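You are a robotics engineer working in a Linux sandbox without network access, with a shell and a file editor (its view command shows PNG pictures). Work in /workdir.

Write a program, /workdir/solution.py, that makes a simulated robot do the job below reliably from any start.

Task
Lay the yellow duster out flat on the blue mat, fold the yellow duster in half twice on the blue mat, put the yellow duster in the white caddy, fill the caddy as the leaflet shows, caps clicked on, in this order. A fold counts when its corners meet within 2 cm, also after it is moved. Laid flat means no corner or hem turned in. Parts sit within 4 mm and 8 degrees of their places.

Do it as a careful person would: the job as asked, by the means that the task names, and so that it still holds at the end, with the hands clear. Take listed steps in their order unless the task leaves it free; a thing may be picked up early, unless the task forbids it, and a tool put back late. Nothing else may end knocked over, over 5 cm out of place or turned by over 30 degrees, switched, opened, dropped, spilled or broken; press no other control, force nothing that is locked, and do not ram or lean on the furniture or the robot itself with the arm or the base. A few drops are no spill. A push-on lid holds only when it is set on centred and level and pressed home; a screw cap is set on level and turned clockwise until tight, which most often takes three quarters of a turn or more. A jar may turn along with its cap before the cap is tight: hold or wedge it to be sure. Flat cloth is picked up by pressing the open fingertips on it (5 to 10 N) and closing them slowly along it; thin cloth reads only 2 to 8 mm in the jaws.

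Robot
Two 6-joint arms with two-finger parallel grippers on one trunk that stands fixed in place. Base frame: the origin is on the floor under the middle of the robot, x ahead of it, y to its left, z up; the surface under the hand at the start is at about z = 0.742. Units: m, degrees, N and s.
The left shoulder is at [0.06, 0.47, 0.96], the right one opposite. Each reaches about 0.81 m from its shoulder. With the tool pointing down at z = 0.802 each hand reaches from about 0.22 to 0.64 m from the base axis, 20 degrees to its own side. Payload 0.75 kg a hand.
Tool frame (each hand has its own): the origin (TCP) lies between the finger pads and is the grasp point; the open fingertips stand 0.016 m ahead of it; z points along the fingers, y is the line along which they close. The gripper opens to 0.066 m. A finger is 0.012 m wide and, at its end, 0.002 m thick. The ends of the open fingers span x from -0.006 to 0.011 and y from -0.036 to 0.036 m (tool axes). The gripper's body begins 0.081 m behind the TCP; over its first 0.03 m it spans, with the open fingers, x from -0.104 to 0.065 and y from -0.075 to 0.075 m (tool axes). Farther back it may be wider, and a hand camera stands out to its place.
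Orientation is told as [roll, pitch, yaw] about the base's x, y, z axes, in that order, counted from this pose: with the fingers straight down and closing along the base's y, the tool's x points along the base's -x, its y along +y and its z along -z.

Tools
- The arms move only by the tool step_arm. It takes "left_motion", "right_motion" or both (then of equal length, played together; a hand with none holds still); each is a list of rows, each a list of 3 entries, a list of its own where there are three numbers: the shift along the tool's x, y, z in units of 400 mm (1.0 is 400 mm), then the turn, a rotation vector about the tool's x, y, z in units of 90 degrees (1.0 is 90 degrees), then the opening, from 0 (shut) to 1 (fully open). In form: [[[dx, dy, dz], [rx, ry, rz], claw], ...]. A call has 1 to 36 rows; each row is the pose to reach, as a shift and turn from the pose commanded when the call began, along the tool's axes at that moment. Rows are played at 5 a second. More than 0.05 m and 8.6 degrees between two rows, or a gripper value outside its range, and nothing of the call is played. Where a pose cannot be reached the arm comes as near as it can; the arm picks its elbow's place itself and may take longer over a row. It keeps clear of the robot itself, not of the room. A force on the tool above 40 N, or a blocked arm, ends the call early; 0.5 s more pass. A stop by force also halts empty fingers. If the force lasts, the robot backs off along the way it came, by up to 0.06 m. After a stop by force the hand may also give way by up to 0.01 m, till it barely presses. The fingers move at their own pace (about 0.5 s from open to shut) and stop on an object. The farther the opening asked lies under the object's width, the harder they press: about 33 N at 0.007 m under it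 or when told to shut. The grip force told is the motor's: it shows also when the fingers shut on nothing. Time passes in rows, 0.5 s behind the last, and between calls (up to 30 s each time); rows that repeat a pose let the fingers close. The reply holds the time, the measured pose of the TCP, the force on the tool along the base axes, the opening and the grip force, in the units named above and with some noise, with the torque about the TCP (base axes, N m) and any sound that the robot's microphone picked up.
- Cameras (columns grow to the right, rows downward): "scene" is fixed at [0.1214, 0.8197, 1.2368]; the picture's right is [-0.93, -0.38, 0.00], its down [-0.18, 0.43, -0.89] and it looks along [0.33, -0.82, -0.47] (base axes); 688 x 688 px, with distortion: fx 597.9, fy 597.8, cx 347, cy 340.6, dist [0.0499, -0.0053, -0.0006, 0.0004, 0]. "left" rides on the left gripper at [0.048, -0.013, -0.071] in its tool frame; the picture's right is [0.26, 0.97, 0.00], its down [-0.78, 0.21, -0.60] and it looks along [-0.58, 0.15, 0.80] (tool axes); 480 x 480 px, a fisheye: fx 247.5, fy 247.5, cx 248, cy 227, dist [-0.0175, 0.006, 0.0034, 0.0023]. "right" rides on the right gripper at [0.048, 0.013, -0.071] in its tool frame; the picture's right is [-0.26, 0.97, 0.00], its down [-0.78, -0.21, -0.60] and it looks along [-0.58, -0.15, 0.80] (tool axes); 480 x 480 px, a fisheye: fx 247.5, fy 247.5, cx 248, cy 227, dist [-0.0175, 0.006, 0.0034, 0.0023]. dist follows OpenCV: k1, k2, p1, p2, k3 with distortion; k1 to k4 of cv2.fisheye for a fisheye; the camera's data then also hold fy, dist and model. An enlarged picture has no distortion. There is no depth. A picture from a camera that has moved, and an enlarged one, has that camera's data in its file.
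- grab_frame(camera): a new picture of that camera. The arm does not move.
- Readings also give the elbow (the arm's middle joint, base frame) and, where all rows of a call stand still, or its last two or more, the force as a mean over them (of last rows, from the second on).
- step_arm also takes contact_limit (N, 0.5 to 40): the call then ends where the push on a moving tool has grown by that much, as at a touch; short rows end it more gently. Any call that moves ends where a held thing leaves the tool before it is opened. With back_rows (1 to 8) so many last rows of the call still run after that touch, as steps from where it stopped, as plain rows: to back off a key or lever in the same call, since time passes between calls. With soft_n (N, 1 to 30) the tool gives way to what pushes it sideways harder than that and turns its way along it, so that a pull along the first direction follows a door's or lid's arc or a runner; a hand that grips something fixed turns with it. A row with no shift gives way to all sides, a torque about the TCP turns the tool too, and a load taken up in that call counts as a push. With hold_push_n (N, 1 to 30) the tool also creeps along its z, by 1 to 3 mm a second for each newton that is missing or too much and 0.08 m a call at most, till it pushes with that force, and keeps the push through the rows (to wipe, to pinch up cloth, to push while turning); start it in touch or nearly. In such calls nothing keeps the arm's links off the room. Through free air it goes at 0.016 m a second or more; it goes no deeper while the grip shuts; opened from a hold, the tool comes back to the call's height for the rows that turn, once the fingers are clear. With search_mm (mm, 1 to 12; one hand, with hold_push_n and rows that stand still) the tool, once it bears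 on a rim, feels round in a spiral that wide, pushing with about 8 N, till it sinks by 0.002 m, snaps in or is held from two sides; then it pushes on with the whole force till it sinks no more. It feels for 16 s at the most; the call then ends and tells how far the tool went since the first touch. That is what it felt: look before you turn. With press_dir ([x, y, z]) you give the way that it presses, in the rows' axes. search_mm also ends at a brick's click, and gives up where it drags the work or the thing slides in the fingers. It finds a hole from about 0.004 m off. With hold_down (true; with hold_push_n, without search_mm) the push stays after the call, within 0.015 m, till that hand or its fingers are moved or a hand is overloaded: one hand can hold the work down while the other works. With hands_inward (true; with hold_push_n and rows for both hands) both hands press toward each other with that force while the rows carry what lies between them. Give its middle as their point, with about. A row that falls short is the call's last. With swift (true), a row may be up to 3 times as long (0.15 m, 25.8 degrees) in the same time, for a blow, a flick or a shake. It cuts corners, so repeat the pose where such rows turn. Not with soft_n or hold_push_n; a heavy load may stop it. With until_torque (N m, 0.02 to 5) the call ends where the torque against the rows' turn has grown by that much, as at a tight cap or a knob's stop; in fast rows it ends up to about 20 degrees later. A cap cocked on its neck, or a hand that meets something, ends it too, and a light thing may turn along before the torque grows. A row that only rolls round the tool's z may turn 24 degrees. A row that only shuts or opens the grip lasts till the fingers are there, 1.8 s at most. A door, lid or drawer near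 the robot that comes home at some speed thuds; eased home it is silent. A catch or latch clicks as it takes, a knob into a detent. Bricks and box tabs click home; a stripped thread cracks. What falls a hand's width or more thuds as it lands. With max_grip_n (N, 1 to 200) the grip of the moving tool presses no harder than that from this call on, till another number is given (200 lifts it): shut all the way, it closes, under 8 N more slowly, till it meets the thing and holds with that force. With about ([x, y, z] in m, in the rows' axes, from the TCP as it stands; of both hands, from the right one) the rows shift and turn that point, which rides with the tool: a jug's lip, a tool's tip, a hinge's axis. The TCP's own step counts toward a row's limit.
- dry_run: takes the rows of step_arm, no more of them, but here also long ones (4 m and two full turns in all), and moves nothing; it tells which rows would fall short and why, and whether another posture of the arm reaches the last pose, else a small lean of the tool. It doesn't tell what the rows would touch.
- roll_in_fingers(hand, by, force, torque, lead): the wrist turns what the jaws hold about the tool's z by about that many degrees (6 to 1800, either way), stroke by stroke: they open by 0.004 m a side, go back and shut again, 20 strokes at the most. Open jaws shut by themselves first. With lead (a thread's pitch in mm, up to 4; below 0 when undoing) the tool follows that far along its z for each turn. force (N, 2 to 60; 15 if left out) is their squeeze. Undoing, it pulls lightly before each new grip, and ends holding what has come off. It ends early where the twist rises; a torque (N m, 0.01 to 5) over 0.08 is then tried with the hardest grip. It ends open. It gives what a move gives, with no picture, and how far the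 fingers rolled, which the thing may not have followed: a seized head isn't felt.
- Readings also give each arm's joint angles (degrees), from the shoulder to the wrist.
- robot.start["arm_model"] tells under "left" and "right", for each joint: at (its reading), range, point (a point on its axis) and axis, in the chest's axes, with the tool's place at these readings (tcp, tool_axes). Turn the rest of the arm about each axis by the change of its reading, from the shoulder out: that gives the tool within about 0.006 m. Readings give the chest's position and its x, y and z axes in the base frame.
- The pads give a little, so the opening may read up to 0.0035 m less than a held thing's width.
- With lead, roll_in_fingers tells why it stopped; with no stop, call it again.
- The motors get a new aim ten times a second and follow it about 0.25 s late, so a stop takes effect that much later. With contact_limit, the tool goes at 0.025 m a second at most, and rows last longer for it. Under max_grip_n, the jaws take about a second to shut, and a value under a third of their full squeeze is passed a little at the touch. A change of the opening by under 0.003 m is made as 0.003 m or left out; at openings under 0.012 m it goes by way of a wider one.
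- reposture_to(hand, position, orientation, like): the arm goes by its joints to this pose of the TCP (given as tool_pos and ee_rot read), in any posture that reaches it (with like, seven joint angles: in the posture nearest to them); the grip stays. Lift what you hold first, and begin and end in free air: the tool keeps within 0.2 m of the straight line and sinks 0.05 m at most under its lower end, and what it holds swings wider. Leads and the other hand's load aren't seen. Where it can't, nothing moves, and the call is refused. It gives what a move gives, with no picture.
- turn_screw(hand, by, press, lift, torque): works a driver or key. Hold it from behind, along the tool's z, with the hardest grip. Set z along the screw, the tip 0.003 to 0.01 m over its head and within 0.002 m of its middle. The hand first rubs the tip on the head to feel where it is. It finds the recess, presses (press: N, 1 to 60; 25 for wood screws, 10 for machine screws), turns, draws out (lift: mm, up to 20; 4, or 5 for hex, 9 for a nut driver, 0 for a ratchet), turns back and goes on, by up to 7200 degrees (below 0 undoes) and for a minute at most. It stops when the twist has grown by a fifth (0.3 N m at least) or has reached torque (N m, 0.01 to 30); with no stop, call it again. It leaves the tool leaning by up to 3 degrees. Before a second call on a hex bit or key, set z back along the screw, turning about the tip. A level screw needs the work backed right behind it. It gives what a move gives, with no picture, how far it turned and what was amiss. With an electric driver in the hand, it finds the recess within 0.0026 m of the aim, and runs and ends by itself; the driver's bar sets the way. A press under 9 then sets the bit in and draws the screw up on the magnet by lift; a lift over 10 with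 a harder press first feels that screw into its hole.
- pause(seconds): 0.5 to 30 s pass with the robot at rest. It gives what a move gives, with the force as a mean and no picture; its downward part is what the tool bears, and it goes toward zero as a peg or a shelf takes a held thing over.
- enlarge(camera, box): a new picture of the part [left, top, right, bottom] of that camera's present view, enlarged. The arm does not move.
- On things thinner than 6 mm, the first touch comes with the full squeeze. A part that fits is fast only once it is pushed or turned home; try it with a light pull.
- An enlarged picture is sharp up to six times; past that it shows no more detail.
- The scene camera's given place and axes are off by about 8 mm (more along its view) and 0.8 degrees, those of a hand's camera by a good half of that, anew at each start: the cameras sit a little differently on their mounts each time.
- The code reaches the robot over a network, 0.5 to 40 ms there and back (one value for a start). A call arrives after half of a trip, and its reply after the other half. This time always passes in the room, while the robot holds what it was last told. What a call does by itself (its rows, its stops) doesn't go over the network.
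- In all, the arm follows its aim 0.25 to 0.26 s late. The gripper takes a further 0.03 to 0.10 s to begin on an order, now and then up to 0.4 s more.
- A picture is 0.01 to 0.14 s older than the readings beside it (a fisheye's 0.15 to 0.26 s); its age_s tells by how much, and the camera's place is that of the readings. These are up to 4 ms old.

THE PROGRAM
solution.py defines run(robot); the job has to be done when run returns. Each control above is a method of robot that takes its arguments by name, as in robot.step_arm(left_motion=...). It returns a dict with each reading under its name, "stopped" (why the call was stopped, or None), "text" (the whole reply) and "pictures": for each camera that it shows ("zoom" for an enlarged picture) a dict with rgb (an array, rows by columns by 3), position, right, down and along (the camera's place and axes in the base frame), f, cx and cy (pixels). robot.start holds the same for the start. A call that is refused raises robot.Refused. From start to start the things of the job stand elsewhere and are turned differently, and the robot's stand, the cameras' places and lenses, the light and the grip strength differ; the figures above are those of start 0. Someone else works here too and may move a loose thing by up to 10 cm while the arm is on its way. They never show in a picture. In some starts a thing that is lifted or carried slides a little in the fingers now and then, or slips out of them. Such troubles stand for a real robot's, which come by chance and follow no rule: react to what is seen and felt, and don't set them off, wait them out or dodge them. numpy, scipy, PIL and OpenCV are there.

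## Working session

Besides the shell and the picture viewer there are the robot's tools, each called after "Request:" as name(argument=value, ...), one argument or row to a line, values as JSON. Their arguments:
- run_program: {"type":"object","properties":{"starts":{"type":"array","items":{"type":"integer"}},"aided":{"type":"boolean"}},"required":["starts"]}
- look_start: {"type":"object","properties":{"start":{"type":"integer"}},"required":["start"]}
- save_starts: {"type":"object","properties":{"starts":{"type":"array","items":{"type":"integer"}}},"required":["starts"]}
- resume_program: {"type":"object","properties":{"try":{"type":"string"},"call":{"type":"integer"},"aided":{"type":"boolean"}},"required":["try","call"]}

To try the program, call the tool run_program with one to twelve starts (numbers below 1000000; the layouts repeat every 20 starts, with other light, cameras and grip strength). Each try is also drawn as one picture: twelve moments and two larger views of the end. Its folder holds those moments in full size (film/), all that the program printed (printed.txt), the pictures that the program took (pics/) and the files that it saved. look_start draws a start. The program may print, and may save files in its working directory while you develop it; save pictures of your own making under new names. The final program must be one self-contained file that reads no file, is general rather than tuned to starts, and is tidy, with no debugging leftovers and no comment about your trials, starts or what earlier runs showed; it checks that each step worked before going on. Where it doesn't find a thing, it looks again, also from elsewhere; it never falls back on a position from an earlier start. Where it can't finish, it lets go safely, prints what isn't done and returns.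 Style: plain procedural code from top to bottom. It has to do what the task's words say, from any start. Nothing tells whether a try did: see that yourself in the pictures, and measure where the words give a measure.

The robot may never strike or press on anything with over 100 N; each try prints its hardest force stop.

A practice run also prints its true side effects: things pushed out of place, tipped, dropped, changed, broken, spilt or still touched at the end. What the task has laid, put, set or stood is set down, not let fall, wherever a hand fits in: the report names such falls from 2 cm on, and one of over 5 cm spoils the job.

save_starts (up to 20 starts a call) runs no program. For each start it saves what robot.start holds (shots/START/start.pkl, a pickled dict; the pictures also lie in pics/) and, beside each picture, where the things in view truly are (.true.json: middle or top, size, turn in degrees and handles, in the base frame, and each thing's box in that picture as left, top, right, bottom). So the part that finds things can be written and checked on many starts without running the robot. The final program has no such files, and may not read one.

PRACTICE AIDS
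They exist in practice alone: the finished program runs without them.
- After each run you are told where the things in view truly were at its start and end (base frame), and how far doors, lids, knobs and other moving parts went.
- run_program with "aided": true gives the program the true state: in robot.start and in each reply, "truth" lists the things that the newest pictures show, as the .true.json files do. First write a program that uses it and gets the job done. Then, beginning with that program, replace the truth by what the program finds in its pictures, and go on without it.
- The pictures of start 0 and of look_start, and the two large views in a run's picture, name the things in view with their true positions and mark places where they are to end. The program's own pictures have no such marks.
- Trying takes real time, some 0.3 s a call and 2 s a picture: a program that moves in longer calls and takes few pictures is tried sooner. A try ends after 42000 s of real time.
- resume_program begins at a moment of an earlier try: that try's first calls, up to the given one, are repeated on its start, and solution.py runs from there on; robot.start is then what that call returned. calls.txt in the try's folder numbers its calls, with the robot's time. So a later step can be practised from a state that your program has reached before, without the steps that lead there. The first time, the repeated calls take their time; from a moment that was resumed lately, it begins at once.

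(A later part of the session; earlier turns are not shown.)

```bash
cd /workdir; cat src/l_partdo.py
```

```text
# ---------------------------------------------------------------- handling the parts

# The usual and the greatest height of the grip on each part, and its force.
HOLD = {"bottle": (0.056, 0.066, 24), "tube": (0.054, 0.066, 24), "brush": (0.042, 0.048, 24), "blower": (0.050, 0.056, 15),
        "bottle cap": (0.019, 0.019, 15), "tube cap": (0.0115, 0.0115, 15)}
CAP_ON = {"bottle cap": ("bottle", 0.075), "tube cap": ("tube", 0.072)}      # what a cap goes on, and how high its rim then sits
WELL_DEPTH = RIM_Z - FLOOR_Z


def clearance(balls, without=()):
    """The least distance from some balls to the parts, the caddy and what is fixed."""
    local = (balls[:, :2] - S["caddy"][:2]) @ turn_z(S["caddy"][2])[:2, :2]
    beside = np.maximum(np.abs(local - [0.035, 0]) - [0.141, 0.106], 0)
    gaps = [gap(balls, fixed_balls())] + [(off_part(name, place, balls[:, :3]) - balls[:, 3]).min()
                                          for name, place in S["parts"].items() if name not in without]
    return min(gaps + [(norm(np.c_[beside, np.maximum(balls[:, 2] - RIM_Z, 0)]) - balls[:, 3]).min()])


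def above_table(goal):
    body = hand_balls(*goal)
    return (body[:, 2] - body[:, 3])[body[:, 3] > 0.022].min() > TABLE_Z + 0.003


def loose_opening(name, play=0.018):
    return min(JAW, 2 * PARTS[name][0] + play)


def grip_pose(name, place, grip):
    """The open hand round a part. A grip is a heading, a lean from the part's axis, and how far toward the fingertips the axis runs."""
    heading, tilt, ahead = grip
    R = rotvec(unit(np.cross(UP, place[1])) * np.arccos(np.clip(place[1][2], -1, 1))) @ facing(heading, tilt)
    return place[0] + HOLD[name][int(ahead > 0.01)] * place[1] - R @ [0.002, 0, ahead], R, loose_opening(name)


def backed(goal, by, up=0.0):
    return goal[0] - by * goal[1][:, 2] + up * UP, goal[1], goal[2]


def hover_over(name, goal):
    """Drawn back from a grip so far that the fingertips are above the part."""
    return backed(goal, 0.03, max(0.015, PARTS[name][1] - HOLD[name][0] + 0.024 - 0.03 * -goal[1][2, 2]))


def grip_cost(hand, name, place, grip, play=0.018):
    """How awkward a grip on a part in some place is, or None if it cannot be had."""
    goal = grip_pose(name, place, grip)[:2] + (loose_opening(name, play),)
    way = [goal, backed(goal, 0.012, 0.015), hover_over(name, goal), raised(goal, 0.04)]
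    if not all(reachable(hand, *point[:2], -0.004) for point in way):
        return None
    clear = min(clearance(fine_balls(*point), [name, CAP_ON.get(name, [None])[0] if place[0][2] > RIM_Z else None]) for point in way)
    if clear < 0.003 or not above_table(goal):
        return None
    strain = (not reachable(hand, *goal[:2], 0.015)) + 4 * (not reachable(hand, *goal[:2], 0.002))
    return 2 * max(0, 1 - clear / 0.016) ** 2 + 0.5 * strain + (wrap(grip[0] - bearing(hand, place[0])) / 80) ** 2


def best_heading(hand, name, place, tilt, ahead, play=0.018, swings=(0, -15, 15, -30, 30, -45, 45, -60, 60, -80, 80)):
    """The cheapest grip with a given lean, as (cost, grip), or None."""
    best = None
    for swing in swings:
        if best is not None and best[0] <= (swing / 80) ** 2:
            break
        grip = (bearing(hand, place[0]) + swing, tilt, ahead)
        cost = grip_cost(hand, name, place, grip, play)
        if cost is not None and (best is None or cost < best[0]):
            best = cost, grip
    return best


def plan_move(hand, name, targets, play=0.018):
    """How a hand can take a part to one of some places: (cost, grip to take it, place, grip there), or None."""
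    best = None
    kinds = [(((tilt - 25) / 30) ** 2 + 100 * (ahead - 0.002), tilt, ahead)
             for tilt in np.arange(5, 66, 5) for ahead in ((0.009,) if name in CAP_ON else (0.002, 0.011))]
    for cost, tilt, ahead in sorted(kinds):
        taking = None if best is not None and best[0] < cost else best_heading(hand, name, S["parts"][name], tilt, ahead)
        for target in targets if taking else []:
            putting = best_heading(hand, name, target, tilt, ahead, play, *([(0, -25, 25)] if len(targets) > 1 else []))
            if putting:
                if best is None or cost + taking[0] + putting[0] < best[0]:
                    best = cost + taking[0] + putting[0], taking[1], target, putting[1]
                break
    return best


def part_box(name, place, margin=0.012):
    """Points round a part, with a margin."""
    ends = [place[0], place[0] + PARTS[name][1] * place[1]]
    return np.array([end + (PARTS[name][0] + margin) * step for end in ends for step in np.vstack([np.eye(3), -np.eye(3)])])


def refit(name, views, place, spread, axes=np.eye(3), least=0.75):
    """Fit a part in two rounds. Returns its place, or None if it is not about there."""
    for gate, scale in ((0.012, 1.0), (0.004, 0.5)):
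        place, share = fit_part(name, views, place, scale * np.array(spread), gate, axes)
    dbg('refit', name, len(views), round(share, 2), off_truth(name, place))  #DBG
    return place if share > least else None


def check_part(hand, name):
    """Measure a standing part anew from close by. Tells whether it is still about there."""
    place = refit(name, [look(hand, part_box(name, S["parts"][name], 0.02))], S["parts"][name], (0.006, 0.006, 0.0003, 0, 0, 0))
    if place is None:
        forget(name)
    else:
        S["parts"][name] = place
    return place is not None


def forget(name):
    S["last seen"][name] = S["parts"].pop(name)[0][:2]


def holds_part(hand, name):
    thinnest = 0.012 if name == "brush" else 1.5 * PARTS[name][0]
    return thinnest < width(hand) < 2 * PARTS[name][0] + 0.004


def take_part(hand, name, grip):
    """Look at a part from close by, and grip it. Returns its place in the tool's frame, or None."""
    travel({hand: hover_over(name, grip_pose(name, S["parts"][name], grip)), OTHER[hand]: rest_pose(OTHER[hand])}, hold=1)
    if not check_part(hand, name):
        return None
    place = S["parts"][name]
    goal = grip_pose(name, place, grip)
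    stopped = move({hand: [hover_over(name, goal), backed(goal, 0.012, 0.015), raised(goal, 0.003 if name in CAP_ON else 0)]}, step=0.02)
    if not stopped:
        settle([hand], 0.001, 2, 0 if name in CAP_ON else 0.002)
        if name in CAP_ON:
            move({hand: goal})
        set_jaws({hand: 0.0}, hold=1, max_grip_n=HOLD[name][2])
    dbg('gripped', name, np.round(grip, 3), width(hand), S['reply'][hand + '_grip_force'], (miss(hand) * 1000).round(1))  #DBG
    if stopped or not holds_part(hand, name):
        release(hand, name)
        forget(name)
        return None
    forget(name)
    p, R = pose(hand)
    return R.T @ (place[0] - p) * [1, 0, 1], unit(R.T @ place[1] * [1, 0, 1])


def release(hand, name, play=0.018):
    """Open the fingers slowly, and draw them back from a part."""
    S["aim"][hand] = (*S["aim"][hand][:2], width(hand))
    set_jaws({hand: max(width(hand) + 0.004, loose_opening(name, play))}, rows=2)
    move({hand: [backed(S["aim"][hand], 0.012, 0.015), hover_over(name, S["aim"][hand])]}, step=0.02, hold=1)


def held_place(held, tool):
    return tool[0] + tool[1] @ held[0], tool[1] @ held[1]


def pose_for(held, place, R):
    """The pose, with axes near R, in which a held part has some place."""
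    axis = R @ held[1]
    R = rotvec(unit(np.cross(axis, place[1])) * np.arccos(np.clip(axis @ place[1], -1, 1))) @ R
    return place[0] - R @ held[0], R, 0.0


def low_way(hand, name, held, goal):
    """Waypoints that take a held part to a pose, as low as clears everything, so that it comes to no harm if it slips."""
    start, ways = S["aim"][hand], []
    turns = [end[0][:2] + radius * direction(a) for end in (start, goal) for radius in (0.07, 0.13) for a in range(0, 360, 45)]
    for height in (0.014, 0.045, 0.07, 0.1, 0.135):
        first, last = [raised(end, max(0.0, TABLE_Z + height - held_place(held, end)[0][2])) for end in (start, goal)]
        for xy in [(first[0][:2] + last[0][:2]) / 2] + turns:
            legs = norm(xy - first[0][:2]), norm(xy - last[0][:2])
            turn = blend(first, last, legs[0] / (sum(legs) + 1e-6))
            turn = at_height(xy, turn[0][2] + TABLE_Z + height - held_place(held, turn)[0][2]), *turn[1:]
            climb = max(0.0, last[0][2] - turn[0][2])
            ways.append((height + 0.2 * sum(legs) + 2 * climb * legs[1], [first, turn, raised(turn, climb), last]))

    def room(tool):
        skin = rings_of(name, held_place(held, tool), 8).reshape(-1, 3)
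        return clearance(np.vstack([np.c_[skin, np.zeros(len(skin))], fine_balls(*tool[:2], width(hand))]))

    least = min(room(start), room(goal)) - 0.001
    for _, way in sorted(ways, key=lambda way: way[0]):
        passed = [blend(a, b, t) for a, b in zip(way, way[1:]) for t in np.linspace(1, 0, int(norm(a[0] - b[0]) / 0.015) + 2)]
        if all(reachable(hand, *tool[:2], -0.004) and room(tool) > min(0.012, least + 0.15 * min(norm(tool[0] - start[0]), norm(tool[0] - goal[0])))
               for tool in passed):
            dbg('carry', [(held_place(held, w)[0] - [0, 0, TABLE_Z]).round(3).tolist() for w in way])  #DBG
            return way + [goal]
    dbg('carry high')  #DBG
    return [first] + glide(hand, first, last) + [goal]


def carry_part(hand, name, held, goal):
    """Take a held part to a pose. Tells whether it is still held; if not, notes where it was lost."""
    for attempt in range(3):
        if not holds_part(hand, name):
            break
        stopped = move({hand: low_way(hand, name, held, goal)}, step=0.025, hold=1)
        S["last seen"][name] = held_place(held, pose(hand))[0][:2]
        if not stopped:
            return holds_part(hand, name)
    return False


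def measure_held(hand, name, held, views, doubt=1.0):
    """How a part sits in the fingers now, or None if it is not there. It may have swivelled between them."""
    p, R = views[0]["tool"]
    spread = doubt * np.array([0.005, 0.001 * len(views), 0.005, 1, 2 if name in CAP_ON else 6, 1])
    for swivel in (0, 15, -15, 30, -30, 45, -45, 60, -60) if holds_part(hand, name) else ():
        place = refit(name, views, held_place(held, (p, R @ rotvec([0, np.radians(swivel), 0]))), spread, R, 0.9 if swivel else 0.75)
        if place is not None:
            dbg('held', name, swivel, ((R.T @ (place[0] - p) - held[0]) * 1000).round(1).tolist(), np.degrees(R.T @ place[1] - held[1]).round(1).tolist(), width(hand))  #DBG
            return R.T @ (place[0] - p), R.T @ place[1]
    return None


def free_spots(name, near):
    """Places on the mat that are away from the other parts, the nearest to a point first."""
    others = [place[0][:2] for other, place in S["parts"].items() if other != name] + [np.zeros(2)]
    spots = [S["mat"][:2] + [x, y] for x in np.arange(-0.17, 0.16, 0.035) for y in np.arange(-0.17, 0.18, 0.035)]
    return [(at_height(xy, MAT_Z), UP) for xy in sorted(spots, key=lambda xy: norm(xy - near[:2])) if norm(others - xy).min() > 0.09]


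def spots_beside_mat(name, views, avoid):
    """Bare places on the table to the left of the mat that are away from the other parts and from a point."""
    others = [place[0][:2] for other, place in S["parts"].items() if other != name]
    spots = [S["mat"][:2] + [x, MAT_HALF[1] + y] for y in np.arange(0.07, 0.2, 0.02) for x in np.arange(-0.05, 0.26, 0.02)]
    room = [min(norm(np.array(others + [np.zeros(2)]) - xy).min(), norm(avoid - xy) - 0.07, 0.1) for xy in spots]
    bare = [max(sample(colour_mask(view, "plain").astype(np.float32), project(view, box_round(xy, 0.03, TABLE_Z))[None]).mean() for view in views) for xy in spots]
    return [(at_height(spots[i], TABLE_Z), UP) for i in np.argsort(np.negative(room), kind="stable") if room[i] > 0.055 and bare[i] > 0.9]


def clear_mat(views, avoid):
    """Stand aside what is on the mat."""
    for name in SHAPES:
        for attempt in range(3):
            if name in S["parts"] and not on_mat(S["parts"][name][0][:2], 0.01):
                break
            if name in S["parts"] or search_parts([name]):
                plan = plan_move("left", name, spots_beside_mat(name, views, avoid)[:25])
                dbg('clear', name, plan and (round(plan[0], 2), np.round(plan[1], 3), plan[2][0].round(3)))  #DBG
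                if plan and on_mat(S["parts"][name][0][:2], 0.01):
                    set_down("left", name, plan)


def lower(hand, goal, step=0.004):
    """Go down to a pose, and once more by what friction has held the hand back."""
    stopped = move({hand: goal}, step=step)
    if not stopped and miss(hand)[2] < -0.003:
        settle([hand], tries=1)


def fits(hand, name, goal):
    """Tells whether a hand that holds a part can take a pose."""
    balls = fine_balls(*goal[:2], loose_opening(name, 0.004))
    return reachable(hand, *goal[:2], -0.004) and above_table(goal) and clearance(balls, CAP_ON.get(name, ())) > 0.002


def stand(hand, name, held, choices):
    """Stand a held part in the first that will do of some places, each with tool axes, or of the free ones. Tells whether it stands."""
    for attempt in range(3):
        here, R = held_place(held, pose(hand))[0], pose_for(held, (UP, UP), pose(hand)[1])[1]
        spare = [(place, turn_z(bearing(hand, place[0]) + swing - yaw_of(R)) @ R) for place in free_spots(name, here) for swing in (0, 40, -40)]
        target, R = next(((place, R) for place, R in choices + spare if fits(hand, name, pose_for(held, place, R))), spare[0])
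        if not carry_part(hand, name, held, raised(pose_for(held, target, R), 0.012)):
            continue
        held = measure_held(hand, name, held, [look(hand, part_box(name, held_place(held, pose(hand)), 0.025))]) or held
        goal = pose_for(held, target, R)
        if attempt == 2 or fits(hand, name, goal):
            move({hand: raised(goal, 0.012)}, step=0.01)
            lower(hand, raised(goal, -0.002))
            dbg('stood', (miss(hand) * 1000).round(1))  #DBG
            S["parts"][name] = target
            break
    release(hand, name)
    return name in S["parts"] and check_part(hand, name)


def set_down(hand, name, plan):
    """Take a part and stand it somewhere else. Tells whether it stands there."""
    _, taking, target, putting = plan
    held = take_part(hand, name, taking)
    return held is not None and stand(hand, name, held, [(target, grip_pose(name, target, putting)[1])])


def place_in_caddy(name):
    if name in CAP_ON:
        foot, axis = S["parts"][CAP_ON[name][0]]
        return foot + CAP_ON[name][1] * axis, axis
    return well_floor(name), UP


def side_pose(target):
    """A pose from which the left hand sees a point beside the right one, across that one's own view."""
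    heading = bearing("left", target)
    for distance in np.arange(0.17, 0.6, 0.02):
        R = facing(heading, 45)
        p = target - distance * at_height(direction(heading), -0.4)
        if reachable("left", p, R, 0.01) and arms_gap((p, R, JAW), S["aim"]["right"]) > 0.05 and clearance(hand_balls(p, R, JAW)) > 0.02:
            return p, R, JAW
    return rest_pose("left")


def well_in_view(name, view):
    """The place of a well's floor as a picture shows it, or None. The right hand's pictures keep track of the caddy."""
    caddy, score = fit_caddy([view], S["caddy"], WELLS, [(0.002, 6, 0, 0), (0.001, 2, 2, 1), (0.0005, 2, 1, 1)])
    foot = at_height(caddy[:2] + turn_z(caddy[2])[:2, :2] @ [WELL_ROW, WELLS[name][0]], caddy[3] - WELL_DEPTH)
    dbg('well', name, view['camera'], round(score, 1), ((foot - well_floor(name)) * 1000).round(1).tolist())  #DBG
    if score > 2.5 and view["camera"] == "right":
        shift_caddy(caddy)
    return (foot, UP) if score > 2.5 else None


def sight(name, held, doubt):
    """Look at the part in the right hand, and at what it goes into or onto, with both hands' cameras.

    Returns how it is held and the place it has to go to; each is None if it is not seen."""
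    place = held_place(held, pose("right"))
    below, height = CAP_ON.get(name, (None, 0))
    box = np.vstack([part_box(name, place), part_box(below, S["parts"][below]) if below else box_round(well_floor(name), 0.045, RIM_Z)])
    views = [look(hand, box) for hand in ("right", "left")]
    if below:
        S["parts"][name] = place
        found = [refit(below, [view], S["parts"][below], (0.004, 0.004, 0.0015, 0.7, 0.7, 0)) for view in views]
        S["parts"][below] = (at_height(found[0][0] + height * found[0][1], FLOOR_Z), UP) if found[0] else S["parts"][below]
        del S["parts"][name]
    else:
        found = [well_in_view(name, view) for view in views]
    targets = [there and (there[0] + height * there[1], UP) for there in found]
    if all(targets):
        S["side shift"] = targets[0][0] - targets[1][0]
    views[1]["p"] = views[1]["p"] + S["side shift"]
    return measure_held("right", name, held, views, doubt), targets[0]


def way_in(name, held, R):
    """Steps into a part's place, each a shift from there and an axis.

    A part dips one edge of its foot past the rim, moves up to the wall on that side, and straightens as it goes down."""
    mouth = PARTS[CAP_ON[name][0]][1] - CAP_ON[name][1] if name in CAP_ON else WELL_DEPTH
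    if name == "bottle cap":
        return [((mouth + 0.006) * UP, UP), (-0.001 * UP, UP)]
    for lean, side in ((18, -1), (18, 1), (13, -1), (13, 1), (8, -1), (8, 1), (0, 1)):
        slant = side * np.tan(np.radians(lean)) * at_height(direction(yaw_of(R)), 0)
        way = [(aside * (-slant if name in CAP_ON else slant) + (mouth + height) * UP, unit(UP + share * slant))
               for aside, height, share in ((-0.007, PARTS[name][0] * norm(slant) + 0.005, 1), (-0.007, -0.001, 1), (0.006, -0.002, 1),
                                            (0.005, -0.006, 0.5), (0.002, -0.011, 0))]
        if all(fits("right", name, step_pose(held, place_in_caddy(name), step, R)) for step in way):
            break
    dbg('way in', lean, side)  #DBG
    return way


def step_pose(held, target, step, R):
    return pose_for(held, (target[0] + step[0], step[1]), R)


def line_up(name, held, R):
    """Bring the held part to the start of its way in. Returns how it is held, its place or None, and the way."""
    for attempt in range(3):
        now, target = sight(name, held, 0.5 if attempt else 1.0)
        held = now or held
        way = way_in(name, held, R)
        if now is None or target is None or not fits("right", name, pose_for(held, target, R)):
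            return held, None, way
        off = held_place(held, pose("right"))[0] - target[0] - way[0][0]
        dbg('line', (off * 1000).round(1).tolist(), 'truly', true_off(name))  #DBG
        if norm(off[:2]) < 0.0018 and abs(off[2]) < 0.004:
            break
        goal = step_pose(held, target, way[0], R)
        if abs(off[2]) > 0.004 or attempt == 0:
            move({"right": [raised(goal, max(0, off[2])), goal]}, step=0.005, turn=4)
        S["aim"]["right"] = goal
        settle(["right"], 0.0008, 3, 0.002)
    return held, target, way


def enter(name, held, target, way, R):
    """Follow the way in, and go down to the floor of the well. Tells whether nothing held the hand up."""
    for steps in filter(len, (way[1:3], way[3:])):
        stopped = move({"right": [step_pose(held, target, step, R) for step in steps]}, step=0.003, turn=3)
        dbg('entered', (miss('right') * 1000).round(1), S['reply']['right_force'], true_off(name))  #DBG
    if stopped or miss("right")[2] < -0.0058:
        return False
    if name in WELLS:
        target = well_in_view(name, look("right", box_round(well_floor(name), 0.08, RIM_Z))) or target
        lower("right", raised(pose_for(held, target, R), -0.001), 0.006)
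        dbg('bottomed', (miss('right') * 1000).round(1), true_off(name))  #DBG
    return miss("right")[2] > -0.009 and holds_part("right", name)


def seen_in_place(name):
    views = [look(hand, part_box(name, S["parts"][name], 0.02)) for hand in HANDS]
    views[0]["p"] = views[0]["p"] + S["side shift"]
    return refit(name, views, S["parts"][name], (0.002, 0.002, 0.0005, 0.5, 0.5, 0), least=0.65) is not None


def bring(name, plan):
    """Take a part to its place in the caddy; if that fails, stand it back on the mat. Tells whether it is seen in its place."""
    _, taking, target, putting = plan
    held, R = take_part("right", name, taking), grip_pose(name, target, putting)[1]
    if held is None:
        return False
    for attempt in range(3):
        start = step_pose(held, place_in_caddy(name), way_in(name, held, R)[0], R)
        if not fits("right", name, start) or not carry_part("right", name, held, raised(start, 0.011)):
            break
        travel({"left": side_pose(held_place(held, start)[0])}, hold=1)
        held, target, way = line_up(name, held, R)
        if target is None:
            break
        if enter(name, held, target, way, R):
            S["parts"][name] = place_in_caddy(name)
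            release("right", name, 0.012)
            if not seen_in_place(name):
                forget(name)
            return name in S["parts"]
        move({"right": raised(step_pose(held, target, (way[0][0], UP), R), 0.011)}, step=0.01)
    dbg('BACK')  #DBG
    travel({"left": rest_pose("left")})
    stand("right", name, held, [])
    find_caddy()
    return False


def press_cap(name, clicks):
    """Push a cap home with the shut fingertips. Tells whether a click has been heard since there were so many."""
    for attempt in range(2):
        if S["clicks"] > clicks:
            break
        top = S["parts"][name][0] + (PARTS[name][1] + 0.002) * UP
        heading = bearing("right", top)
        R = facing(heading, least_tilt("right", [top, top + 0.04 * UP], heading, 60, 0.008, 7.5) or 45)
        goal = top - R @ [0.0065, 0, 0.016], R, 0.0
        move({"right": [raised(goal, 0.04), raised(goal, 0.006)]}, step=0.015)
        settle(["right"], 0.001, 3, 0.002)
        for force in (10, 18, 26, 33, 40, 46, 51, 55):
            stopped = move({"right": pressed("right", goal, force)}, step=0.004)
            dbg('pushed', force, ((goal[0] - pose('right')[0]) * 1000).round(1), S['reply']['right_force'], S['clicks'] - clicks)  #DBG
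            if stopped or S["clicks"] > clicks or norm(S["reply"]["right_force"]) > 36 or (goal[0] - pose("right")[0])[2] > 0.01:
                break
        move({"right": goal}, step=0.01)
        move({"right": backed((*goal[:2], JAW), 0.03, 0.02)}, step=0.02, hold=1)
        dbg('capped', S['clicks'] - clicks, true_off(name), true_off(CAP_ON[name][0]))  #DBG
    return S["clicks"] > clicks


def hand_over(name):
    """Let the left hand stand a part where the right one reaches it, or first whatever is in its way."""
    shoulder, there = S["shoulder"]["right"][:2], S["parts"][name][0]
    reach = np.clip(norm(caddy_point([WELL_ROW, 0.08]) - shoulder), 0.56, 0.66)
    near = [other for other, place in S["parts"].items() if other not in S["stowed"] and norm(place[0] - there) < 0.15]
    for other in sorted(near, key=lambda other: norm(S["parts"][other][0] - there)):
        spots = [place for place in free_spots(other, S["parts"][other][0]) if abs(norm(place[0][:2] - shoulder) - reach) < 0.05]
        plan = plan_move("left", other, spots) if other == name or ground_at(S["parts"][other][0]) < MAT_Z else None
        dbg('plan left', other, plan and (round(plan[0], 2), np.round(plan[1], 3), plan[2][0].round(3)))  #DBG
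        if plan:
            set_down("left", other, plan)
            return
    forget(name)


def stow(name):
    """Put one part in its place in the caddy. Tells whether it is there."""
    for attempt in range(8):
        missing = [other for other in SHAPES if other not in S["parts"] and (other == name or attempt == 1)]
        if missing and not search_parts(missing) and name not in S["parts"]:
            return False
        plan, clicks = plan_move("right", name, [place_in_caddy(name)], 0.012), S["clicks"]
        dbg('plan right', name, plan and (round(plan[0], 2), np.round(plan[1], 3), np.round(plan[3], 3)))  #DBG
        if plan is None:
            hand_over(name)
        elif bring(name, plan) and (name in WELLS or press_cap(name, clicks)):
            return True
    return False


def fill_caddy():
    """Stand the parts in their wells and put the caps on, in the leaflet's order."""
    for name in SHAPES:
        if not stow(name):
            raise GiveUp("the %s is not in its place" % name)
        S["stowed"].add(name)
        checkpoint(name.replace(' ', ''))  #DBG
```

```bash
cd /workdir; cat src/b_kin.py | sed -n 1,162p; ls runs 2>/dev/null | tail -5; ls; cat dev/e9.py
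```

```text
# ---------------------------------------------------------------- geometry and kinematics

DOWN = np.diag([-1.0, 1.0, -1.0])
FLANGE = np.array([[0.0, 0.0, 1.0], [0.0, 1.0, 0.0], [-1.0, 0.0, 0.0]])
SOFTNESS = np.radians([0, 0.15, 0.165, 0, 0.5, 0])      # how far the joints that bear weight give to a newton metre
ARM_SPAN = 0.592                         # farthest shoulder-to-wrist distance that is used


def rotvec(v):
    return cv2.Rodrigues(np.asarray(v, float))[0]


def rotlog(R):
    return Rotation.from_matrix(R).as_rotvec()


def turn_z(deg):
    return rotvec([0, 0, np.radians(deg)])


def unit(v):
    v = np.asarray(v, float)
    return v / (np.linalg.norm(v, axis=-1, keepdims=True) + 1e-12)


def norm(v):
    return np.linalg.norm(v, axis=-1)


def wrap(deg, period=360):
    return (deg + period / 2) % period - period / 2


def angle_of(v):
    return np.degrees(np.arctan2(v[1], v[0]))


def direction(deg):
    return np.array([np.cos(np.radians(deg)), np.sin(np.radians(deg))])


def at_height(xy, z):
    return np.array([xy[0], xy[1], z])


def facing(heading, tilt=0.0, twist=0.0):
    """Tool axes with the fingers leaning by tilt toward heading; without twist they close level, across it."""
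    return turn_z(heading) @ rotvec([0, -np.radians(tilt), 0]) @ turn_z(twist) @ DOWN


def bearing(hand, p):
    return angle_of(np.asarray(p)[:2] - S["shoulder"][hand][:2])


def forward(hand, q):
    """TCP, tool axes and the joints' axes and points for six joint angles (radians)."""
    s = -SIDE[hand]
    shoulder = S["shoulder"][hand]
    R1 = rotvec([0, 0, s * q[0]])
    R2 = R1 @ rotvec([0, q[1], 0])
    R3 = R2 @ rotvec([0, q[2] - np.pi / 2, 0])
    R5 = R3 @ rotvec([s * q[3], 0, 0]) @ rotvec([0, q[4], 0])
    elbow = shoulder + R2 @ [0.06, 0, 0.3]
    wrist = elbow + 0.3 * R3[:, 0]
    R = R5 @ rotvec([s * q[5], 0, 0]) @ FLANGE
    return wrist + 0.2 * R[:, 2], R, (R1[:, 1], R5[:, 1], elbow, wrist)


def inverse(hand, p, R, near=None):
    """Joint angles (radians) for a tool pose, in the wrist posture nearest to near."""
    s = -SIDE[hand]
    w = p - 0.2 * R[:, 2] - S["shoulder"][hand]
    yaw, out, d = np.arctan2(w[1], w[0]), np.hypot(w[0], w[1]), norm(w)
    upper, lower, crank = np.hypot(0.06, 0.3), 0.3, np.arctan2(0.06, 0.3)
    at_shoulder = np.arccos(np.clip((upper ** 2 + d ** 2 - lower ** 2) / (2 * upper * d), -1, 1))
    at_elbow = np.arccos(np.clip((upper ** 2 + lower ** 2 - d ** 2) / (2 * upper * lower), -1, 1))
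    q2, q3 = np.arctan2(out, w[2]) - at_shoulder - crank, np.pi - at_elbow + crank
    M = (rotvec([0, 0, yaw]) @ rotvec([0, q2 + q3 - np.pi / 2, 0])).T @ R @ FLANGE.T
    roll, pitch = np.arctan2(M[1, 0], -M[2, 0]), np.arccos(np.clip(M[0, 0], -1, 1))
    twist = np.arctan2(M[0, 1], M[0, 2])
    both = wrap(np.array([[s * yaw, q2, q3, s * roll, pitch, s * twist],
                          [s * yaw, q2, q3, s * roll + np.pi, -pitch, s * twist + np.pi]]), 2 * np.pi)
    return both[np.argmin(np.abs(both[:, 3] - (0 if near is None else near[3])))]


def reachable(hand, p, R, margin=0.0):
    d = norm(p - 0.2 * R[:, 2] - S["shoulder"][hand])
    q = np.degrees(inverse(hand, p, R))
    return (0.16 < d < ARM_SPAN - margin and q[1] - np.degrees(S["offset"][hand][1]) < 69 - 200 * margin
            and 8 < q[4] < 120 and abs(q[5]) < 165 and abs(q[3]) < 80)


def least_tilt(hand, points, heading, most=45, margin=0.012, least=0):
    """The smallest lean toward heading with which the hand reaches all the points, or None."""
    for tilt in np.arange(least, most + 0.1, 2.5):
        if all(reachable(hand, p, facing(heading, tilt), margin) for p in points):
            return tilt
    return None


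def pressed(hand, goal, force):
    """The pose to aim at so that the soft arm bears straight down on goal with a force."""
    q = inverse(hand, *goal[:2])
    p, _, (hinge, wrist_hinge, elbow, wrist) = forward(hand, q)
    for joint, axis, point in ((1, hinge, S["shoulder"][hand]), (2, hinge, elbow), (4, wrist_hinge, wrist)):
        q[joint] -= force * SOFTNESS[joint] * np.cross(axis, p - point)[2]
    return (*forward(hand, q)[:2], goal[2])


def sag(hand, q):
    """How far gravity pulls each joint off its command (radians)."""
    p, R, (hinge, wrist_hinge, elbow, wrist) = forward(hand, q)
    shoulder = S["shoulder"][hand]
    loads = [(7.8, (shoulder + elbow) / 2), (6.9, (elbow + wrist) / 2), (8.8, wrist + 0.07 * R[:, 2] - 0.01 * R[:, 0])]

    def torque(axis, point, first):
        return sum(w * (axis[1] * (c - point)[0] - axis[0] * (c - point)[1]) for w, c in loads[first:])

    return SOFTNESS * [0, torque(hinge, shoulder, 0), torque(hinge, elbow, 1), 0, torque(wrist_hinge, wrist, 2), 0]


def hand_balls(p, R, opening):
    """Balls (x, y, z, radius) that fill out a hand."""
    half = opening / 2
    local = np.array([[0.002, half + 0.003, 0.008, 0.009], [0.002, half + 0.009, -0.012, 0.014], [0.0, half + 0.016, -0.036, 0.021],
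                      [0.0, half + 0.018, -0.064, 0.024], [0.0, 0.05, -0.10, 0.032]])
    local = np.vstack([local, local * [1, -1, 1, 1],
                       [[0.05, 0, -0.082, 0.026], [0, 0, -0.105, 0.04], [0, 0, -0.15, 0.04], [0, 0, -0.2, 0.04],
                        [-0.05, 0, -0.135, 0.025], [-0.088, 0, -0.122, 0.036]]])
    return np.c_[p + local[:, :3] @ R.T, local[:, 3]]


def finger_points(p, R, opening):
    """Points along the edges of the slim ends of the two fingers."""
    tip = np.array([[0.008, 0, 0.016], [0.008, 0.003, 0.016], [-0.004, 0, 0.016], [-0.004, 0.003, 0.016]])
    knee = np.array([[0.012, 0, -0.014], [0.012, 0.023, -0.014], [-0.015, 0, -0.014], [-0.015, 0.012, -0.014]])
    finger = np.linspace(tip, knee, 6).reshape(-1, 3) + [0, opening / 2, 0]
    return p + np.vstack([finger, finger * [1, -1, 1]]) @ R.T


def fine_balls(p, R, opening):
    """Like hand_balls, with the ends of the fingers traced closely."""
    points, balls = finger_points(p, R, opening), hand_balls(p, R, opening)
    return np.vstack([np.c_[points, np.zeros(len(points))], balls[balls[:, 3] > 0.02]])


def arm_balls(hand, p, R, opening):
    elbow, wrist = forward(hand, inverse(hand, p, R))[2][2:]
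    return np.vstack([hand_balls(p, R, opening), np.c_[np.linspace(elbow, wrist, 7), np.full(7, 0.04)]])


def gap(balls, others):
    """The least distance between two sets of balls."""
    if not len(others):
        return 1.0
    return (norm(balls[:, None, :3] - others[None, :, :3]) - balls[:, None, 3] - others[None, :, 3]).min()


def arms_gap(left, right):
    return gap(arm_balls("left", *left), arm_balls("right", *right))


064_start5657
064_start5658
064_start5659
064_start5661
064_start5665
build.py
dev
mont.py
peeks.py
pics
runs
shots
snaps.py
solution.py
src
start0
v
_fixed = fixed_balls
def fixed_balls():
    c = np.array(DEV['heap']); return np.vstack([_fixed(), [[c[0] + a, c[1] + b, 0.755, 0.045] for a in (-.04, .03) for b in (-.04, .04)]])
def body(robot):
    DEV['heap'] = None
    begin(robot); views = calibrate(); DEV['heap'] = truth('yellow duster')['centre']
    find_caddy()
    search_parts(list(SHAPES)); checkpoint('found')
    fill_caddy()
    travel({h: rest_pose(h) for h in HANDS}); look('scene', box_round(caddy_point([WELL_ROW, 0]), 0.1, 0.86))
```

```bash
cd /workdir; cat src/f_clear.py; sed -n 200,278p src/k_partsee.py
```

```text
# ---------------------------------------------------------------- keeping clear

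# The parts are round. Their shapes as (height, radius), and their colours with the heights between which these show (mm).
SHAPES = {"bottle": [(0, 15.7), (20, 15.7), (60, 15.7), (74, 15.7), (75, 15), (75, 10), (88, 10), (92, 7), (92, 6), (101, 6)],
          "tube": [(0, 12.7), (22, 12.7), (58, 12.7), (71, 12.7), (72, 12), (72, 9.6), (78.5, 9.6), (82, 8.3)],
          "brush": [(0, 8.6), (25, 8.6), (45, 8.6), (45, 7.5), (56, 7.5), (76, 10.7), (86, 7)],
          "blower": [(0, 20.7), (25, 20.7), (25, 15), (38, 20.8), (48, 21.9), (56, 21.3), (70, 17), (78, 11), (83, 4.5), (115, 1.7)],
          "bottle cap": [(0, 13.3), (29.4, 13.3), (30, 12.7)],
          "tube cap": [(0, 13.3), (14.6, 13.3), (15.2, 12.7)]}
COLOURS = {"bottle": ("teal", (0, 20), (60, 75)), "tube": ("orange", (0, 22), (58, 82)), "brush": ("red", (0, 45)),
           "blower": ("red", (25, 83)), "bottle cap": ("teal", (0, 30)), "tube cap": ("orange", (0, 16))}
PARTS = {name: (max(r for _, r in shape) / 1000, shape[-1][0] / 1000) for name, shape in SHAPES.items()}      # radius and height


def part_balls(name, place):
    radius, height = PARTS[name]
    return np.array([[*(place[0] + z * place[1]), radius + 0.002] for z in np.arange(height - 0.6 * radius, 0, -radius)])


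def fixed_balls():
    """Balls along the edge of the robot's own platform, and over the face of the leaflet behind the mat."""
    x, y = S["mat"][0] + MAT_HALF[0], S["mat"][1]
    return np.array([[0.13, across, 0.80, 0.045] for across in np.arange(-0.6, 0.61, 0.04)]
                    + [[x + 0.045 + 0.55 * z, y + across, TABLE_Z + z, 0.025] for across in np.arange(-0.16, 0.161, 0.04) for z in np.arange(0, 0.2, 0.035)])


def obstacles():
    """Balls that fill out what is fixed, the parts and the caddy's walls."""
    balls = [fixed_balls()] + [part_balls(name, place) for name, place in S["parts"].items()]
    if "caddy" in S:
        rim = caddy_point([[-0.102, 0.102], [0.165, 0.102], [0.165, -0.102], [-0.102, -0.102], [-0.102, 0.102]])
        balls.append([[p[0], p[1], 0.759, 0.012] for a, b in zip(rim, rim[1:]) for p in np.linspace(a, b, 16)])
    return np.vstack(balls)


def caddy_point(local):
    """From the caddy's own plan, whose origin is the middle of the tray, to the base frame."""
    return S["caddy"][:2] + np.asarray(local, float) @ turn_z(S["caddy"][2])[:2, :2].T


def room_gap(goal):
    return gap(hand_balls(*goal), obstacles())


def way_gap(ways):
    """The least gap between the two arms as they follow equally long lists of waypoints from where they are."""
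    ways = {hand: [S["aim"][hand]] + ways.get(hand, []) for hand in HANDS}
    legs = max(len(way) for way in ways.values()) - 1
    ways = {hand: way + [way[-1]] * (legs + 1 - len(way)) for hand, way in ways.items()}
    return min(arms_gap(*[blend(ways[hand][i], ways[hand][i + 1], t) for hand in HANDS])
               for i in range(legs) for t in (0.2, 0.4, 0.6, 0.8, 1.0))


def raised(goal, by):
    return goal[0] + by * UP, goal[1], goal[2]


def pulled_in(hand, p, R, margin=0.01):
    """The nearest point to p, toward the shoulder, that the hand reaches with these axes."""
    for _ in range(60):
        if norm(p - 0.2 * R[:, 2] - S["shoulder"][hand]) < ARM_SPAN - margin:
            break
        p = p - 0.005 * at_height(direction(bearing(hand, p)), 0)
    return p


def glide(hand, start, end):
    """Waypoints from one pose to another along which the joints move evenly, so that the wrist never straightens and flips."""
    a, b = inverse(hand, *start[:2]), inverse(hand, *end[:2])
    points = []
    for t in (0.25, 0.5, 0.75):
        straight = blend(start, end, t)
        p, R = forward(hand, a + t * (b - a))[:2]
        points.append(straight if reachable(hand, *straight[:2]) else (at_height(p, max(p[2], straight[0][2])), R, straight[2]))
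    return points + [end]


def travel(goals, hold=0):
    """Take hands to a pose, or a list of them, by way of a height that clears the table's things, and clear of each other."""
    def way(hand, back):
        rest = goals[hand] if isinstance(goals[hand], list) else [goals[hand]]
        points = []
        for p, R, opening in (S["aim"][hand], rest[0]):
            p = at_height(p, max(p[2], 0.895)) - back * at_height(direction(bearing(hand, p)), 0)
            while inverse(hand, p, R)[4] < np.radians(10) and p[2] < 1.1:
                p = p + 0.01 * UP
            points.append((pulled_in(hand, p, R, 0), R, opening))
        return points[:1] + glide(hand, *points) + rest

    for attempt in range(2):
        for hand in S["adrift"] & set(goals):
            move({hand: way(hand, 0)[0]})
            find_track(hand)
        for back in (0.0, 0.06, 0.12, 0.18):
            ways = {hand: way(hand, back) for hand in goals}
            if way_gap(ways) > 0.012:
                break
        if not move(ways, hold=hold):
            return
RIM_Z, FLOOR_Z = 0.770, 0.745


def well_floor(name):
    return at_height(caddy_point([WELL_ROW, WELLS[name][0]]), FLOOR_Z)


def rim_points(wells):
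    """Points along the rims of some wells, and the directions across them, in the caddy's plan."""
    ring = direction(np.arange(0, 360, 10)).T
    return np.vstack([[WELL_ROW, WELLS[name][0]] + WELLS[name][1] * ring for name in wells]), np.tile(ring, (len(wells), 1))


def brightness(view):
    """How bright the white things are; not a number on all else."""
    grey = cv2.GaussianBlur(view["rgb"].astype(np.float32), (0, 0), 0.7).min(2) * np.float32(np.mean(S["gain"].get(view["camera"], 1)))
    return np.where(hsv(view)[1] < 0.35, grey, np.float32("nan"))


def fit_caddy(views, caddy, wells, steps):
    """Fit the caddy's place, turn and rim height to the bright rims of its wells. Returns these, and how much the rims stand out.

    Each step is a spacing, and how many times it is tried to each side in place, in turn and in height."""
    points, across = rim_points(wells)
    lines = np.array([points + o * across for o in (-0.002, 0, 0.002)])
    pivot = points.mean(0)
    images = [brightness(view) for view in views]
    best = np.r_[caddy[:2] + turn_z(caddy[2])[:2, :2] @ pivot, caddy[2:], RIM_Z][:4]
    for step, *counts in steps:
        shifts = np.stack(np.meshgrid(*[np.arange(-count, count + 1) for count in counts[:1] + counts]), -1).reshape(-1, 4)
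        tries = best + step * shifts * [1, 1, 1000, 1]
        places = np.array([np.dstack([t[:2] + (lines - pivot) @ turn_z(t[2])[:2, :2].T, np.full(lines.shape[:2], t[3])]) for t in tries])
        scores = np.zeros(len(tries))
        for view, image in zip(views, images):
            seen = sample(image, project(view, places.reshape(3 * len(tries), -1, 3))).reshape(len(tries), 3, -1)
            scores += np.nan_to_num(np.clip(seen[:, 1] - np.fmax(seen[:, 0], seen[:, 2]), -8, 30)).mean(1) / len(views)
        pick = (scores - 0.3 * ((tries[:, 3] - RIM_Z) / 0.002) ** 2).argmax()
        best = tries[pick]
    return np.r_[best[:2] - turn_z(best[2])[:2, :2] @ pivot, best[2:]], scores[pick]


def locate_caddy(views):
    """Search the table for the caddy. Returns its place and turn, or None."""
    ridges = 0
    for view in views:
        flat = sample(np.nan_to_num(brightness(view)), project(view, np.dstack([PLAN, np.full(PLAN.shape[:2], RIM_Z)])))
        ridges = ridges + np.minimum(cv2.morphologyEx(flat, cv2.MORPH_TOPHAT, disc(3)), 25)
    ridges = cv2.GaussianBlur(ridges, (0, 0), 1) - cv2.GaussianBlur(ridges, (0, 0), 5)
    walls = [(TRAY_HALF + 0.002) * side + np.outer(np.linspace(-0.1, 0.1, 30), side[::-1]) for side in direction(np.arange(0, 360, 90)).T]
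    rims, found = np.vstack([rim_points(WELLS)[0]] + walls), []
    for turn in np.arange(-30, 31, 1.0):
        stencil = np.zeros((281, 281), np.float32)
        np.add.at(stencil, tuple(np.round(rims @ turn_z(turn)[:2, :2].T / CELL + 140).astype(int).T), 1)
        score = cv2.filter2D(ridges, -1, stencil, borderType=cv2.BORDER_CONSTANT)
        found.append((score.max(), *PLAN[np.unravel_index(score.argmax(), score.shape)], turn))
    dbg('caddy', (max(found)[1:] - np.r_[S['mat'] + [-.047, -.335, 0]]).round(4), round(max(found)[0] / np.median([f[0] for f in found]), 2))  #DBG
    return np.array(max(found)[1:]) if max(found)[0] > 2.5 * np.median([guess[0] for guess in found]) else None


def shift_caddy(caddy):
    """Enter a new place of the caddy. What stands in it goes along."""
    for name in S["stowed"]:
        foot, axis = S["parts"][name]
        S["parts"][name] = at_height(caddy, 0) + turn_z(caddy[2] - S["caddy"][2]) @ (foot - at_height(S["caddy"], 0)), axis
    S["caddy"] = caddy[:3]


def find_caddy():
    """Look for the caddy to the right of the mat."""
    spot = S["caddy"][:2] if "caddy" in S else S["mat"][:2] - [0, MAT_HALF[1] + 0.12]
    for shift in ([0, 0], [0.1, 0], [0, -0.1], [-0.05, 0.15]):
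        views = []
        for swing in (-25, 25):
            travel({"right": viewpoint("right", at_height(spot + shift, RIM_Z), 0.27, swing), "left": rest_pose("left")}, hold=1)
            views.append(look("right", box_round(spot + shift, 0.22, RIM_Z)))
        caddy = locate_caddy(views)
        if caddy is not None:
            return shift_caddy(caddy)
    raise GiveUp("the caddy was not found")
```

```bash
cd /workdir; ls runs | head -3; ls -d runs/* | tail -3; d=$(ls -d runs/064_start5641 064_start5641 2>/dev/null | head -1); echo $d; grep -n -E "pushed|capped" $d/printed.txt | head -60; grep -h -E "capped" -B1 runs/06[0-4]*/printed.txt 2>/dev/null | grep pushed | awk '{print}' | head -60
```

```text
002_start0
003_start0
003_start1
runs/064_start5659
runs/064_start5661
runs/064_start5665
runs/064_start5641
```

```bash
cd /workdir; cat dev/stat51.py; echo ------; cat dev/stat52.py; echo; cat dev/devtools.py
```

```text
import sys,glob,os,re
sys.path.insert(0,'/workdir/dev')
from sol import *
for d in sorted(glob.glob('/workdir/runs/064_*')):
    L=open(d+'/dbg.txt').read().split('\n'); views=None
    for i,l in enumerate(L):
        if 'SKEW' in l:
            n=int(l[1:].split()[0])
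            if views is None: log,views=load_run(os.path.basename(d))
            v=img([v for v in views if v['n']==n][0]); at=v['at']; s=v['sides']
            print(d[-4:],l,[[round((p-at[:2])@s[0]*1000) for p,_ in edges_at(v,at-at_height(b*s[1],0),s[0])] for b in (0.025,0.032,0.04)])
------
import sys,glob,os,re
sys.path.insert(0,'/workdir/dev')
import sol
from sol import *
fp=signal.find_peaks
class Sg:
    def find_peaks(s,d,*a,**k):
        r=fp(d,*a,**k); print('   ',[(round(-45+i/2),round(float(d[i]),2)) for i in r[0]],end=''); return r
sol.signal=Sg()
for d in sorted(glob.glob('/workdir/runs/064_*')):
    L=open(d+'/dbg.txt').read().split('\n'); views=None
    for i,l in enumerate(L):
        if 'SKEW' in l:
            n=int(l[1:].split()[0])
            if views is None: log,views=load_run(os.path.basename(d))
            v=img([v for v in views if v['n']==n][0]); at=v['at']; s=v['sides']
            print(d[-4:],l,end=''); [edges_at(v,at-at_height(b*s[1],0),s[0]) for b in (0.036,)]; print()


# ================= development only =================
import os, pickle, time, json, traceback
np.set_printoptions(precision=4, suppress=True, linewidth=170)
DEV = dict(log=[], t0=time.time(), n=0)
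def dbg(*a):
    with open('dbg.txt', 'a') as f:
        print('[%d %.0fs]' % (DEV['n'], S['reply']['t'] if 'reply' in S else 0), *a, file=f)
def start_no():
    return int(os.getcwd().split('start')[-1].split('_')[0])
class Spy:
    def __init__(s, robot): s.r = robot; s.start = robot.start; s.Refused = robot.Refused
    def __getattr__(s, name):
        def call(**kw):
            r = getattr(s.r, name)(**kw)
            DEV['n'] += 1
            if r.get('truth'): DEV['truth'] = {**DEV.get('truth', {}), **{t['name'] + ('2' if t['name'] == 'white caddy' and 'centre' in t else ''): t for t in r['truth']}}
            e = {k: v for k, v in r.items() if k not in ('pictures',)}
            e.update(n=DEV['n'], wall=time.time() - DEV['t0'], call=name, kw=kw, aim=dict(S.get('aim', {})), command=dict(S.get('command', {})))
            DEV['log'].append(e)
            if r.get('stopped'): dbg('STOP', r['stopped'])
            for k in r:
                if 'sound' in k or 'heard' in k: dbg('SOUND', k, r[k])
            return r
        return call
def truth(name): return DEV['truth'][name]
_look = look
def look(camera, around=None):
    v = _look(camera, around)
    v['n'] = DEV['n']
    DEV['log'][-1]['view'] = {k: x for k, x in v.items() if k != 'rgb'}
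    DEV['log'][-1]['view']['_live'] = v if 'mat' not in S else None
    return v
def state(): return {k: v for k, v in S.items() if k not in ('robot', 'tables')}
def checkpoint(name):
    pickle.dump((DEV['n'], state()), open('ck_%s.pkl' % name, 'wb')); dbg('CHECKPOINT', name, DEV['n'])
def restore(robot, path):
    n, st = pickle.load(open(path, 'rb')); S.clear(); S.update(st); S['robot'] = robot; DEV['n'] = n; S.setdefault('adrift', set()); S['tables'] = {}
def dev_run(robot, body):
    spy = Spy(robot)
    DEV['truth'] = {t['name'] + ('2' if t['name'] == 'white caddy' and 'centre' in t else ''): t for t in robot.start.get('truth') or []}
    try: body(spy)
    except Exception:
        dbg(traceback.format_exc()); print(traceback.format_exc().strip().split("\n")[-1])
    finally:
        for e in DEV['log']:
            if 'view' in e:
                live = e['view'].pop('_live')
                if live is not None: e['view'].update(p=live['p'], R=live['R'])
        dbg('wall', round(time.time() - DEV['t0']))
        pickle.dump((DEV['log'], state()), open('log.pkl', 'wb'))
def to_mine(p):
    t = truth('blue mat')['top']; p = np.array(p, float)
    return (p - [t[0], t[1], 0]) @ turn_z(S['mat'][2]).T + [S['mat'][0], S['mat'][1], 0]
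def true_corners(): return to_mine(truth('yellow duster')['own_corners'])
def tcloth(tag=''):
    if 'yellow duster' in DEV.get('truth', {}): dbg('T', tag, *tgaps(), ((true_corners() - [0, 0, MAT_Z]) * 1000).round().astype(int).tolist())
def load_run(name):
    import glob
    d = glob.glob('/workdir/runs/' + name)[0]
    log, st = pickle.load(open(d + '/log.pkl', 'rb')); S.clear(); S.update(st); S.setdefault('adrift', set()); S['tables'] = {}
    files = [f for f in sorted(glob.glob(d + '/pics/*.png'), key=lambda f: int(os.path.basename(f).split('_')[0])) if not os.path.basename(f).startswith('000')]
    es = [e for e in log if 'view' in e]
    files = files[len(files) - len(es):] if len(files) > len(es) else files
    for e, f in zip(es, files): e['view']['file'] = f; e['view']['truth'] = e.get('truth')
    return log, [e['view'] for e in es]
def img(v):
    if 'rgb' not in v: v['rgb'] = cv2.imread(v['file'])[..., ::-1].copy()
    return v
def grid(ims, cols, out='/workdir/v/a.png'):
    h = max(i.shape[0] for i in ims); w = max(i.shape[1] for i in ims)
    ims = [np.pad(i, ((0, h - i.shape[0]), (0, w - i.shape[1]), (0, 0))) for i in ims]
    while len(ims) % cols: ims.append(ims[0] * 0)
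    cv2.imwrite(out, np.vstack([np.hstack(ims[i:i + cols]) for i in range(0, len(ims), cols)])[..., ::-1])
def true_parts():
    for n, t in [('bottle', 'screen mist bottle'), ('tube', 'swab tube'), ('brush', 'lens brush'), ('blower', 'air blower'), ('bottle cap', 'bottle cap'), ('tube cap', 'tube cap')]:
        if t in DEV['truth']: S['parts'][n] = (at_height(to_mine(truth(t)['centre']), 0.74), UP)
    m = truth('blue mat')['top']; S['caddy'] = np.r_[to_mine([m[0] - .047, m[1] - .335, 0])[:2], S['mat'][2]]
def plan_image(cloth, marks=(), half=0.25, n=330, centre=None):
    c = cloth['centre'] if centre is None else centre
    xs = c[0] + np.linspace(half, -half, n); ys = c[1] + np.linspace(half, -half, n)
    P = np.stack([*np.meshgrid(xs, ys, indexing='ij'), np.full((n, n), MAT_Z)], -1)
    ims = [sample(v['rgb'], project(v, P)) for v in cloth['views'][:2]]
    im = np.ascontiguousarray(np.where((ims[0].max(2) < 0.6 * ims[-1].max(2))[..., None], ims[-1], ims[0]))
    px = lambda p: (int(round((c[1] + half - p[1]) / (2 * half) * (n - 1))), int(round((c[0] + half - p[0]) / (2 * half) * (n - 1))))
    for p in cloth['outline'][::3]: cv2.circle(im, px(p), 0, (255, 0, 0), -1)
    for i, t in enumerate(cloth['tips']): cv2.putText(im, str(i), px(t['at'] - 0.015 * t['inward'] + [-.005, .005]), 0, 0.4, (255, 255, 255), 1)
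    for p in cloth.get('true', []): cv2.circle(im, px(p), 4, (255, 0, 255) if p[2] > 0.752 else (0, 0, 0), 1)
    for p in marks: cv2.drawMarker(im, px(p), (0, 255, 0), cv2.MARKER_CROSS, 9, 2)
    return im
def tgaps():
    if 'yellow duster' not in DEV.get('truth', {}): return ''
    C = true_corners(); return truth('yellow duster')['lies_open'], np.round([norm(C[i] - C[j]) * 1000 for i, j in ((0, 1), (1, 2), (2, 3), (3, 0), (0, 2), (1, 3))]).astype(int).tolist()
def snap(cloth, marks=(), tag=''):
    marks = [g[0] + g[1] @ TIP for g in marks.values()] if isinstance(marks, dict) else marks or ()
    if 'yellow duster' in DEV.get('truth', {}) and DEV['log'][-1].get('truth') is not None:
        cloth['true'] = true_corners(); cloth['open'] = truth('yellow duster')['lies_open']
    im = plan_image(cloth, marks)
    cv2.putText(im, '%d n%d %s open %s' % (start_no(), DEV['n'], tag, cloth.get('open')), (3, 12), 0, 0.42, (255, 255, 255), 1)
    cv2.imwrite('snap_%04d.png' % DEV['n'], im[..., ::-1])
    pickle.dump({**{k: x for k, x in cloth.items() if k not in ('views', 'cells')}, 'tag': tag, 'marks': marks,
                 'views': [v['n'] for v in cloth['views']]}, open('cloth_%04d.pkl' % DEV['n'], 'wb'))

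TN = {'bottle': 'screen mist bottle', 'tube': 'swab tube', 'brush': 'lens brush', 'blower': 'air blower', 'bottle cap': 'bottle cap', 'tube cap': 'tube cap'}
def off_truth(name, place):
    t = DEV.get('truth', {}).get(TN[name])
    if not t or 'blue mat' not in DEV['truth']: return ''
    return 'err %s tilt %.1f/%s' % (((middle_of(name, place) - to_mine(t['centre'])) * 1000).round(1).tolist(), np.degrees(np.arccos(min(1, place[1][2]))), t.get('tilt'))
def load_truth(log):
    DEV['truth'] = {}
    for l in log:
        for t in l.get('truth') or []: DEV['truth'].setdefault(t['name'] + ('2' if t['name'] == 'white caddy' and 'centre' in t else ''), t)
def true_off(name):
    T = DEV.get('truth', {}); t = T.get(TN[name])
    if not t: return ''
    if name in CAP_ON:
        b = CAP_ON[name][0]; ref = np.array(T[TN[b]]['centre']) + [0, 0, CAP_ON[name][1] - PARTS[b][1] / 2 + PARTS[name][1] / 2]
    else:
        if 'white caddy' not in T: return ''
        ref = np.array(T['white caddy']['top']) + [WELL_ROW, WELLS[name][0], PARTS[name][1] / 2]
    return ((np.array(t['centre']) - ref) * 1000).round(1).tolist(), t.get('tilt')
def peek(hand, tag, half=0.04, scene=True):
    dbg('P', tag, 'w', width(hand), 'f', S['reply'][hand + '_grip_force'], 'F', S['reply'][hand + '_force'], 'miss', (miss(hand) * 1000).round(1).tolist()); tcloth(tag)
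    if V.get('peek'):
        p, R = pose(hand); tip = p + R @ TIP
        box = np.array([tip + half * np.array([a, b, c]) for a in (-1, 1) for b in (-1, 1) for c in (-0.5, 0.5)])
        cam = hand if half < 0.06 else 'scene'
        im = cv2.resize(look(cam, box)['rgb'], (400, 400), interpolation=cv2.INTER_AREA)
        cv2.putText(im, '%d %s' % (DEV['n'], tag), (3, 16), 0, 0.55, (255, 255, 255), 1); cv2.imwrite('peek_%04d.png' % DEV['n'], im[..., ::-1])
def variant():
    f='/workdir/dev/queue.txt'; lines=open(f).read().strip().split('\n')
    open(f,'w').write('\n'.join(lines[1:] or lines)); dbg('VARIANT',lines[0]); return eval(lines[0])
def saved_cloth(path): return pickle.load(open('/workdir/runs/'+path,'rb'))
def mark(tag, cloth=None):
    if 'yellow duster' in DEV.get('truth', {}):
        if tag == 'FLAT':
            C = true_corners(); o = np.argsort(C[:, 0])
            T = sorted(o[:2], key=lambda i: -C[i, 1]); B = sorted(o[2:], key=lambda i: -C[i, 1])
            DEV['round'] = DEV.get('round', -1) + 1
            V.update(round_variant(DEV['round']))
            dbg('ROUND', DEV['round'], round_variant(DEV['round'])); dbg('ORDER', [int(i) for i in (T[1], B[1], B[0], T[0])])
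        tcloth(tag)
    if cloth is not None:
        checkpoint('%s%d' % (tag, DEV.get('round', 0)))
        if tag != 'FLAT': snap(cloth, (), tag)
def round_variant(r): return {}
```

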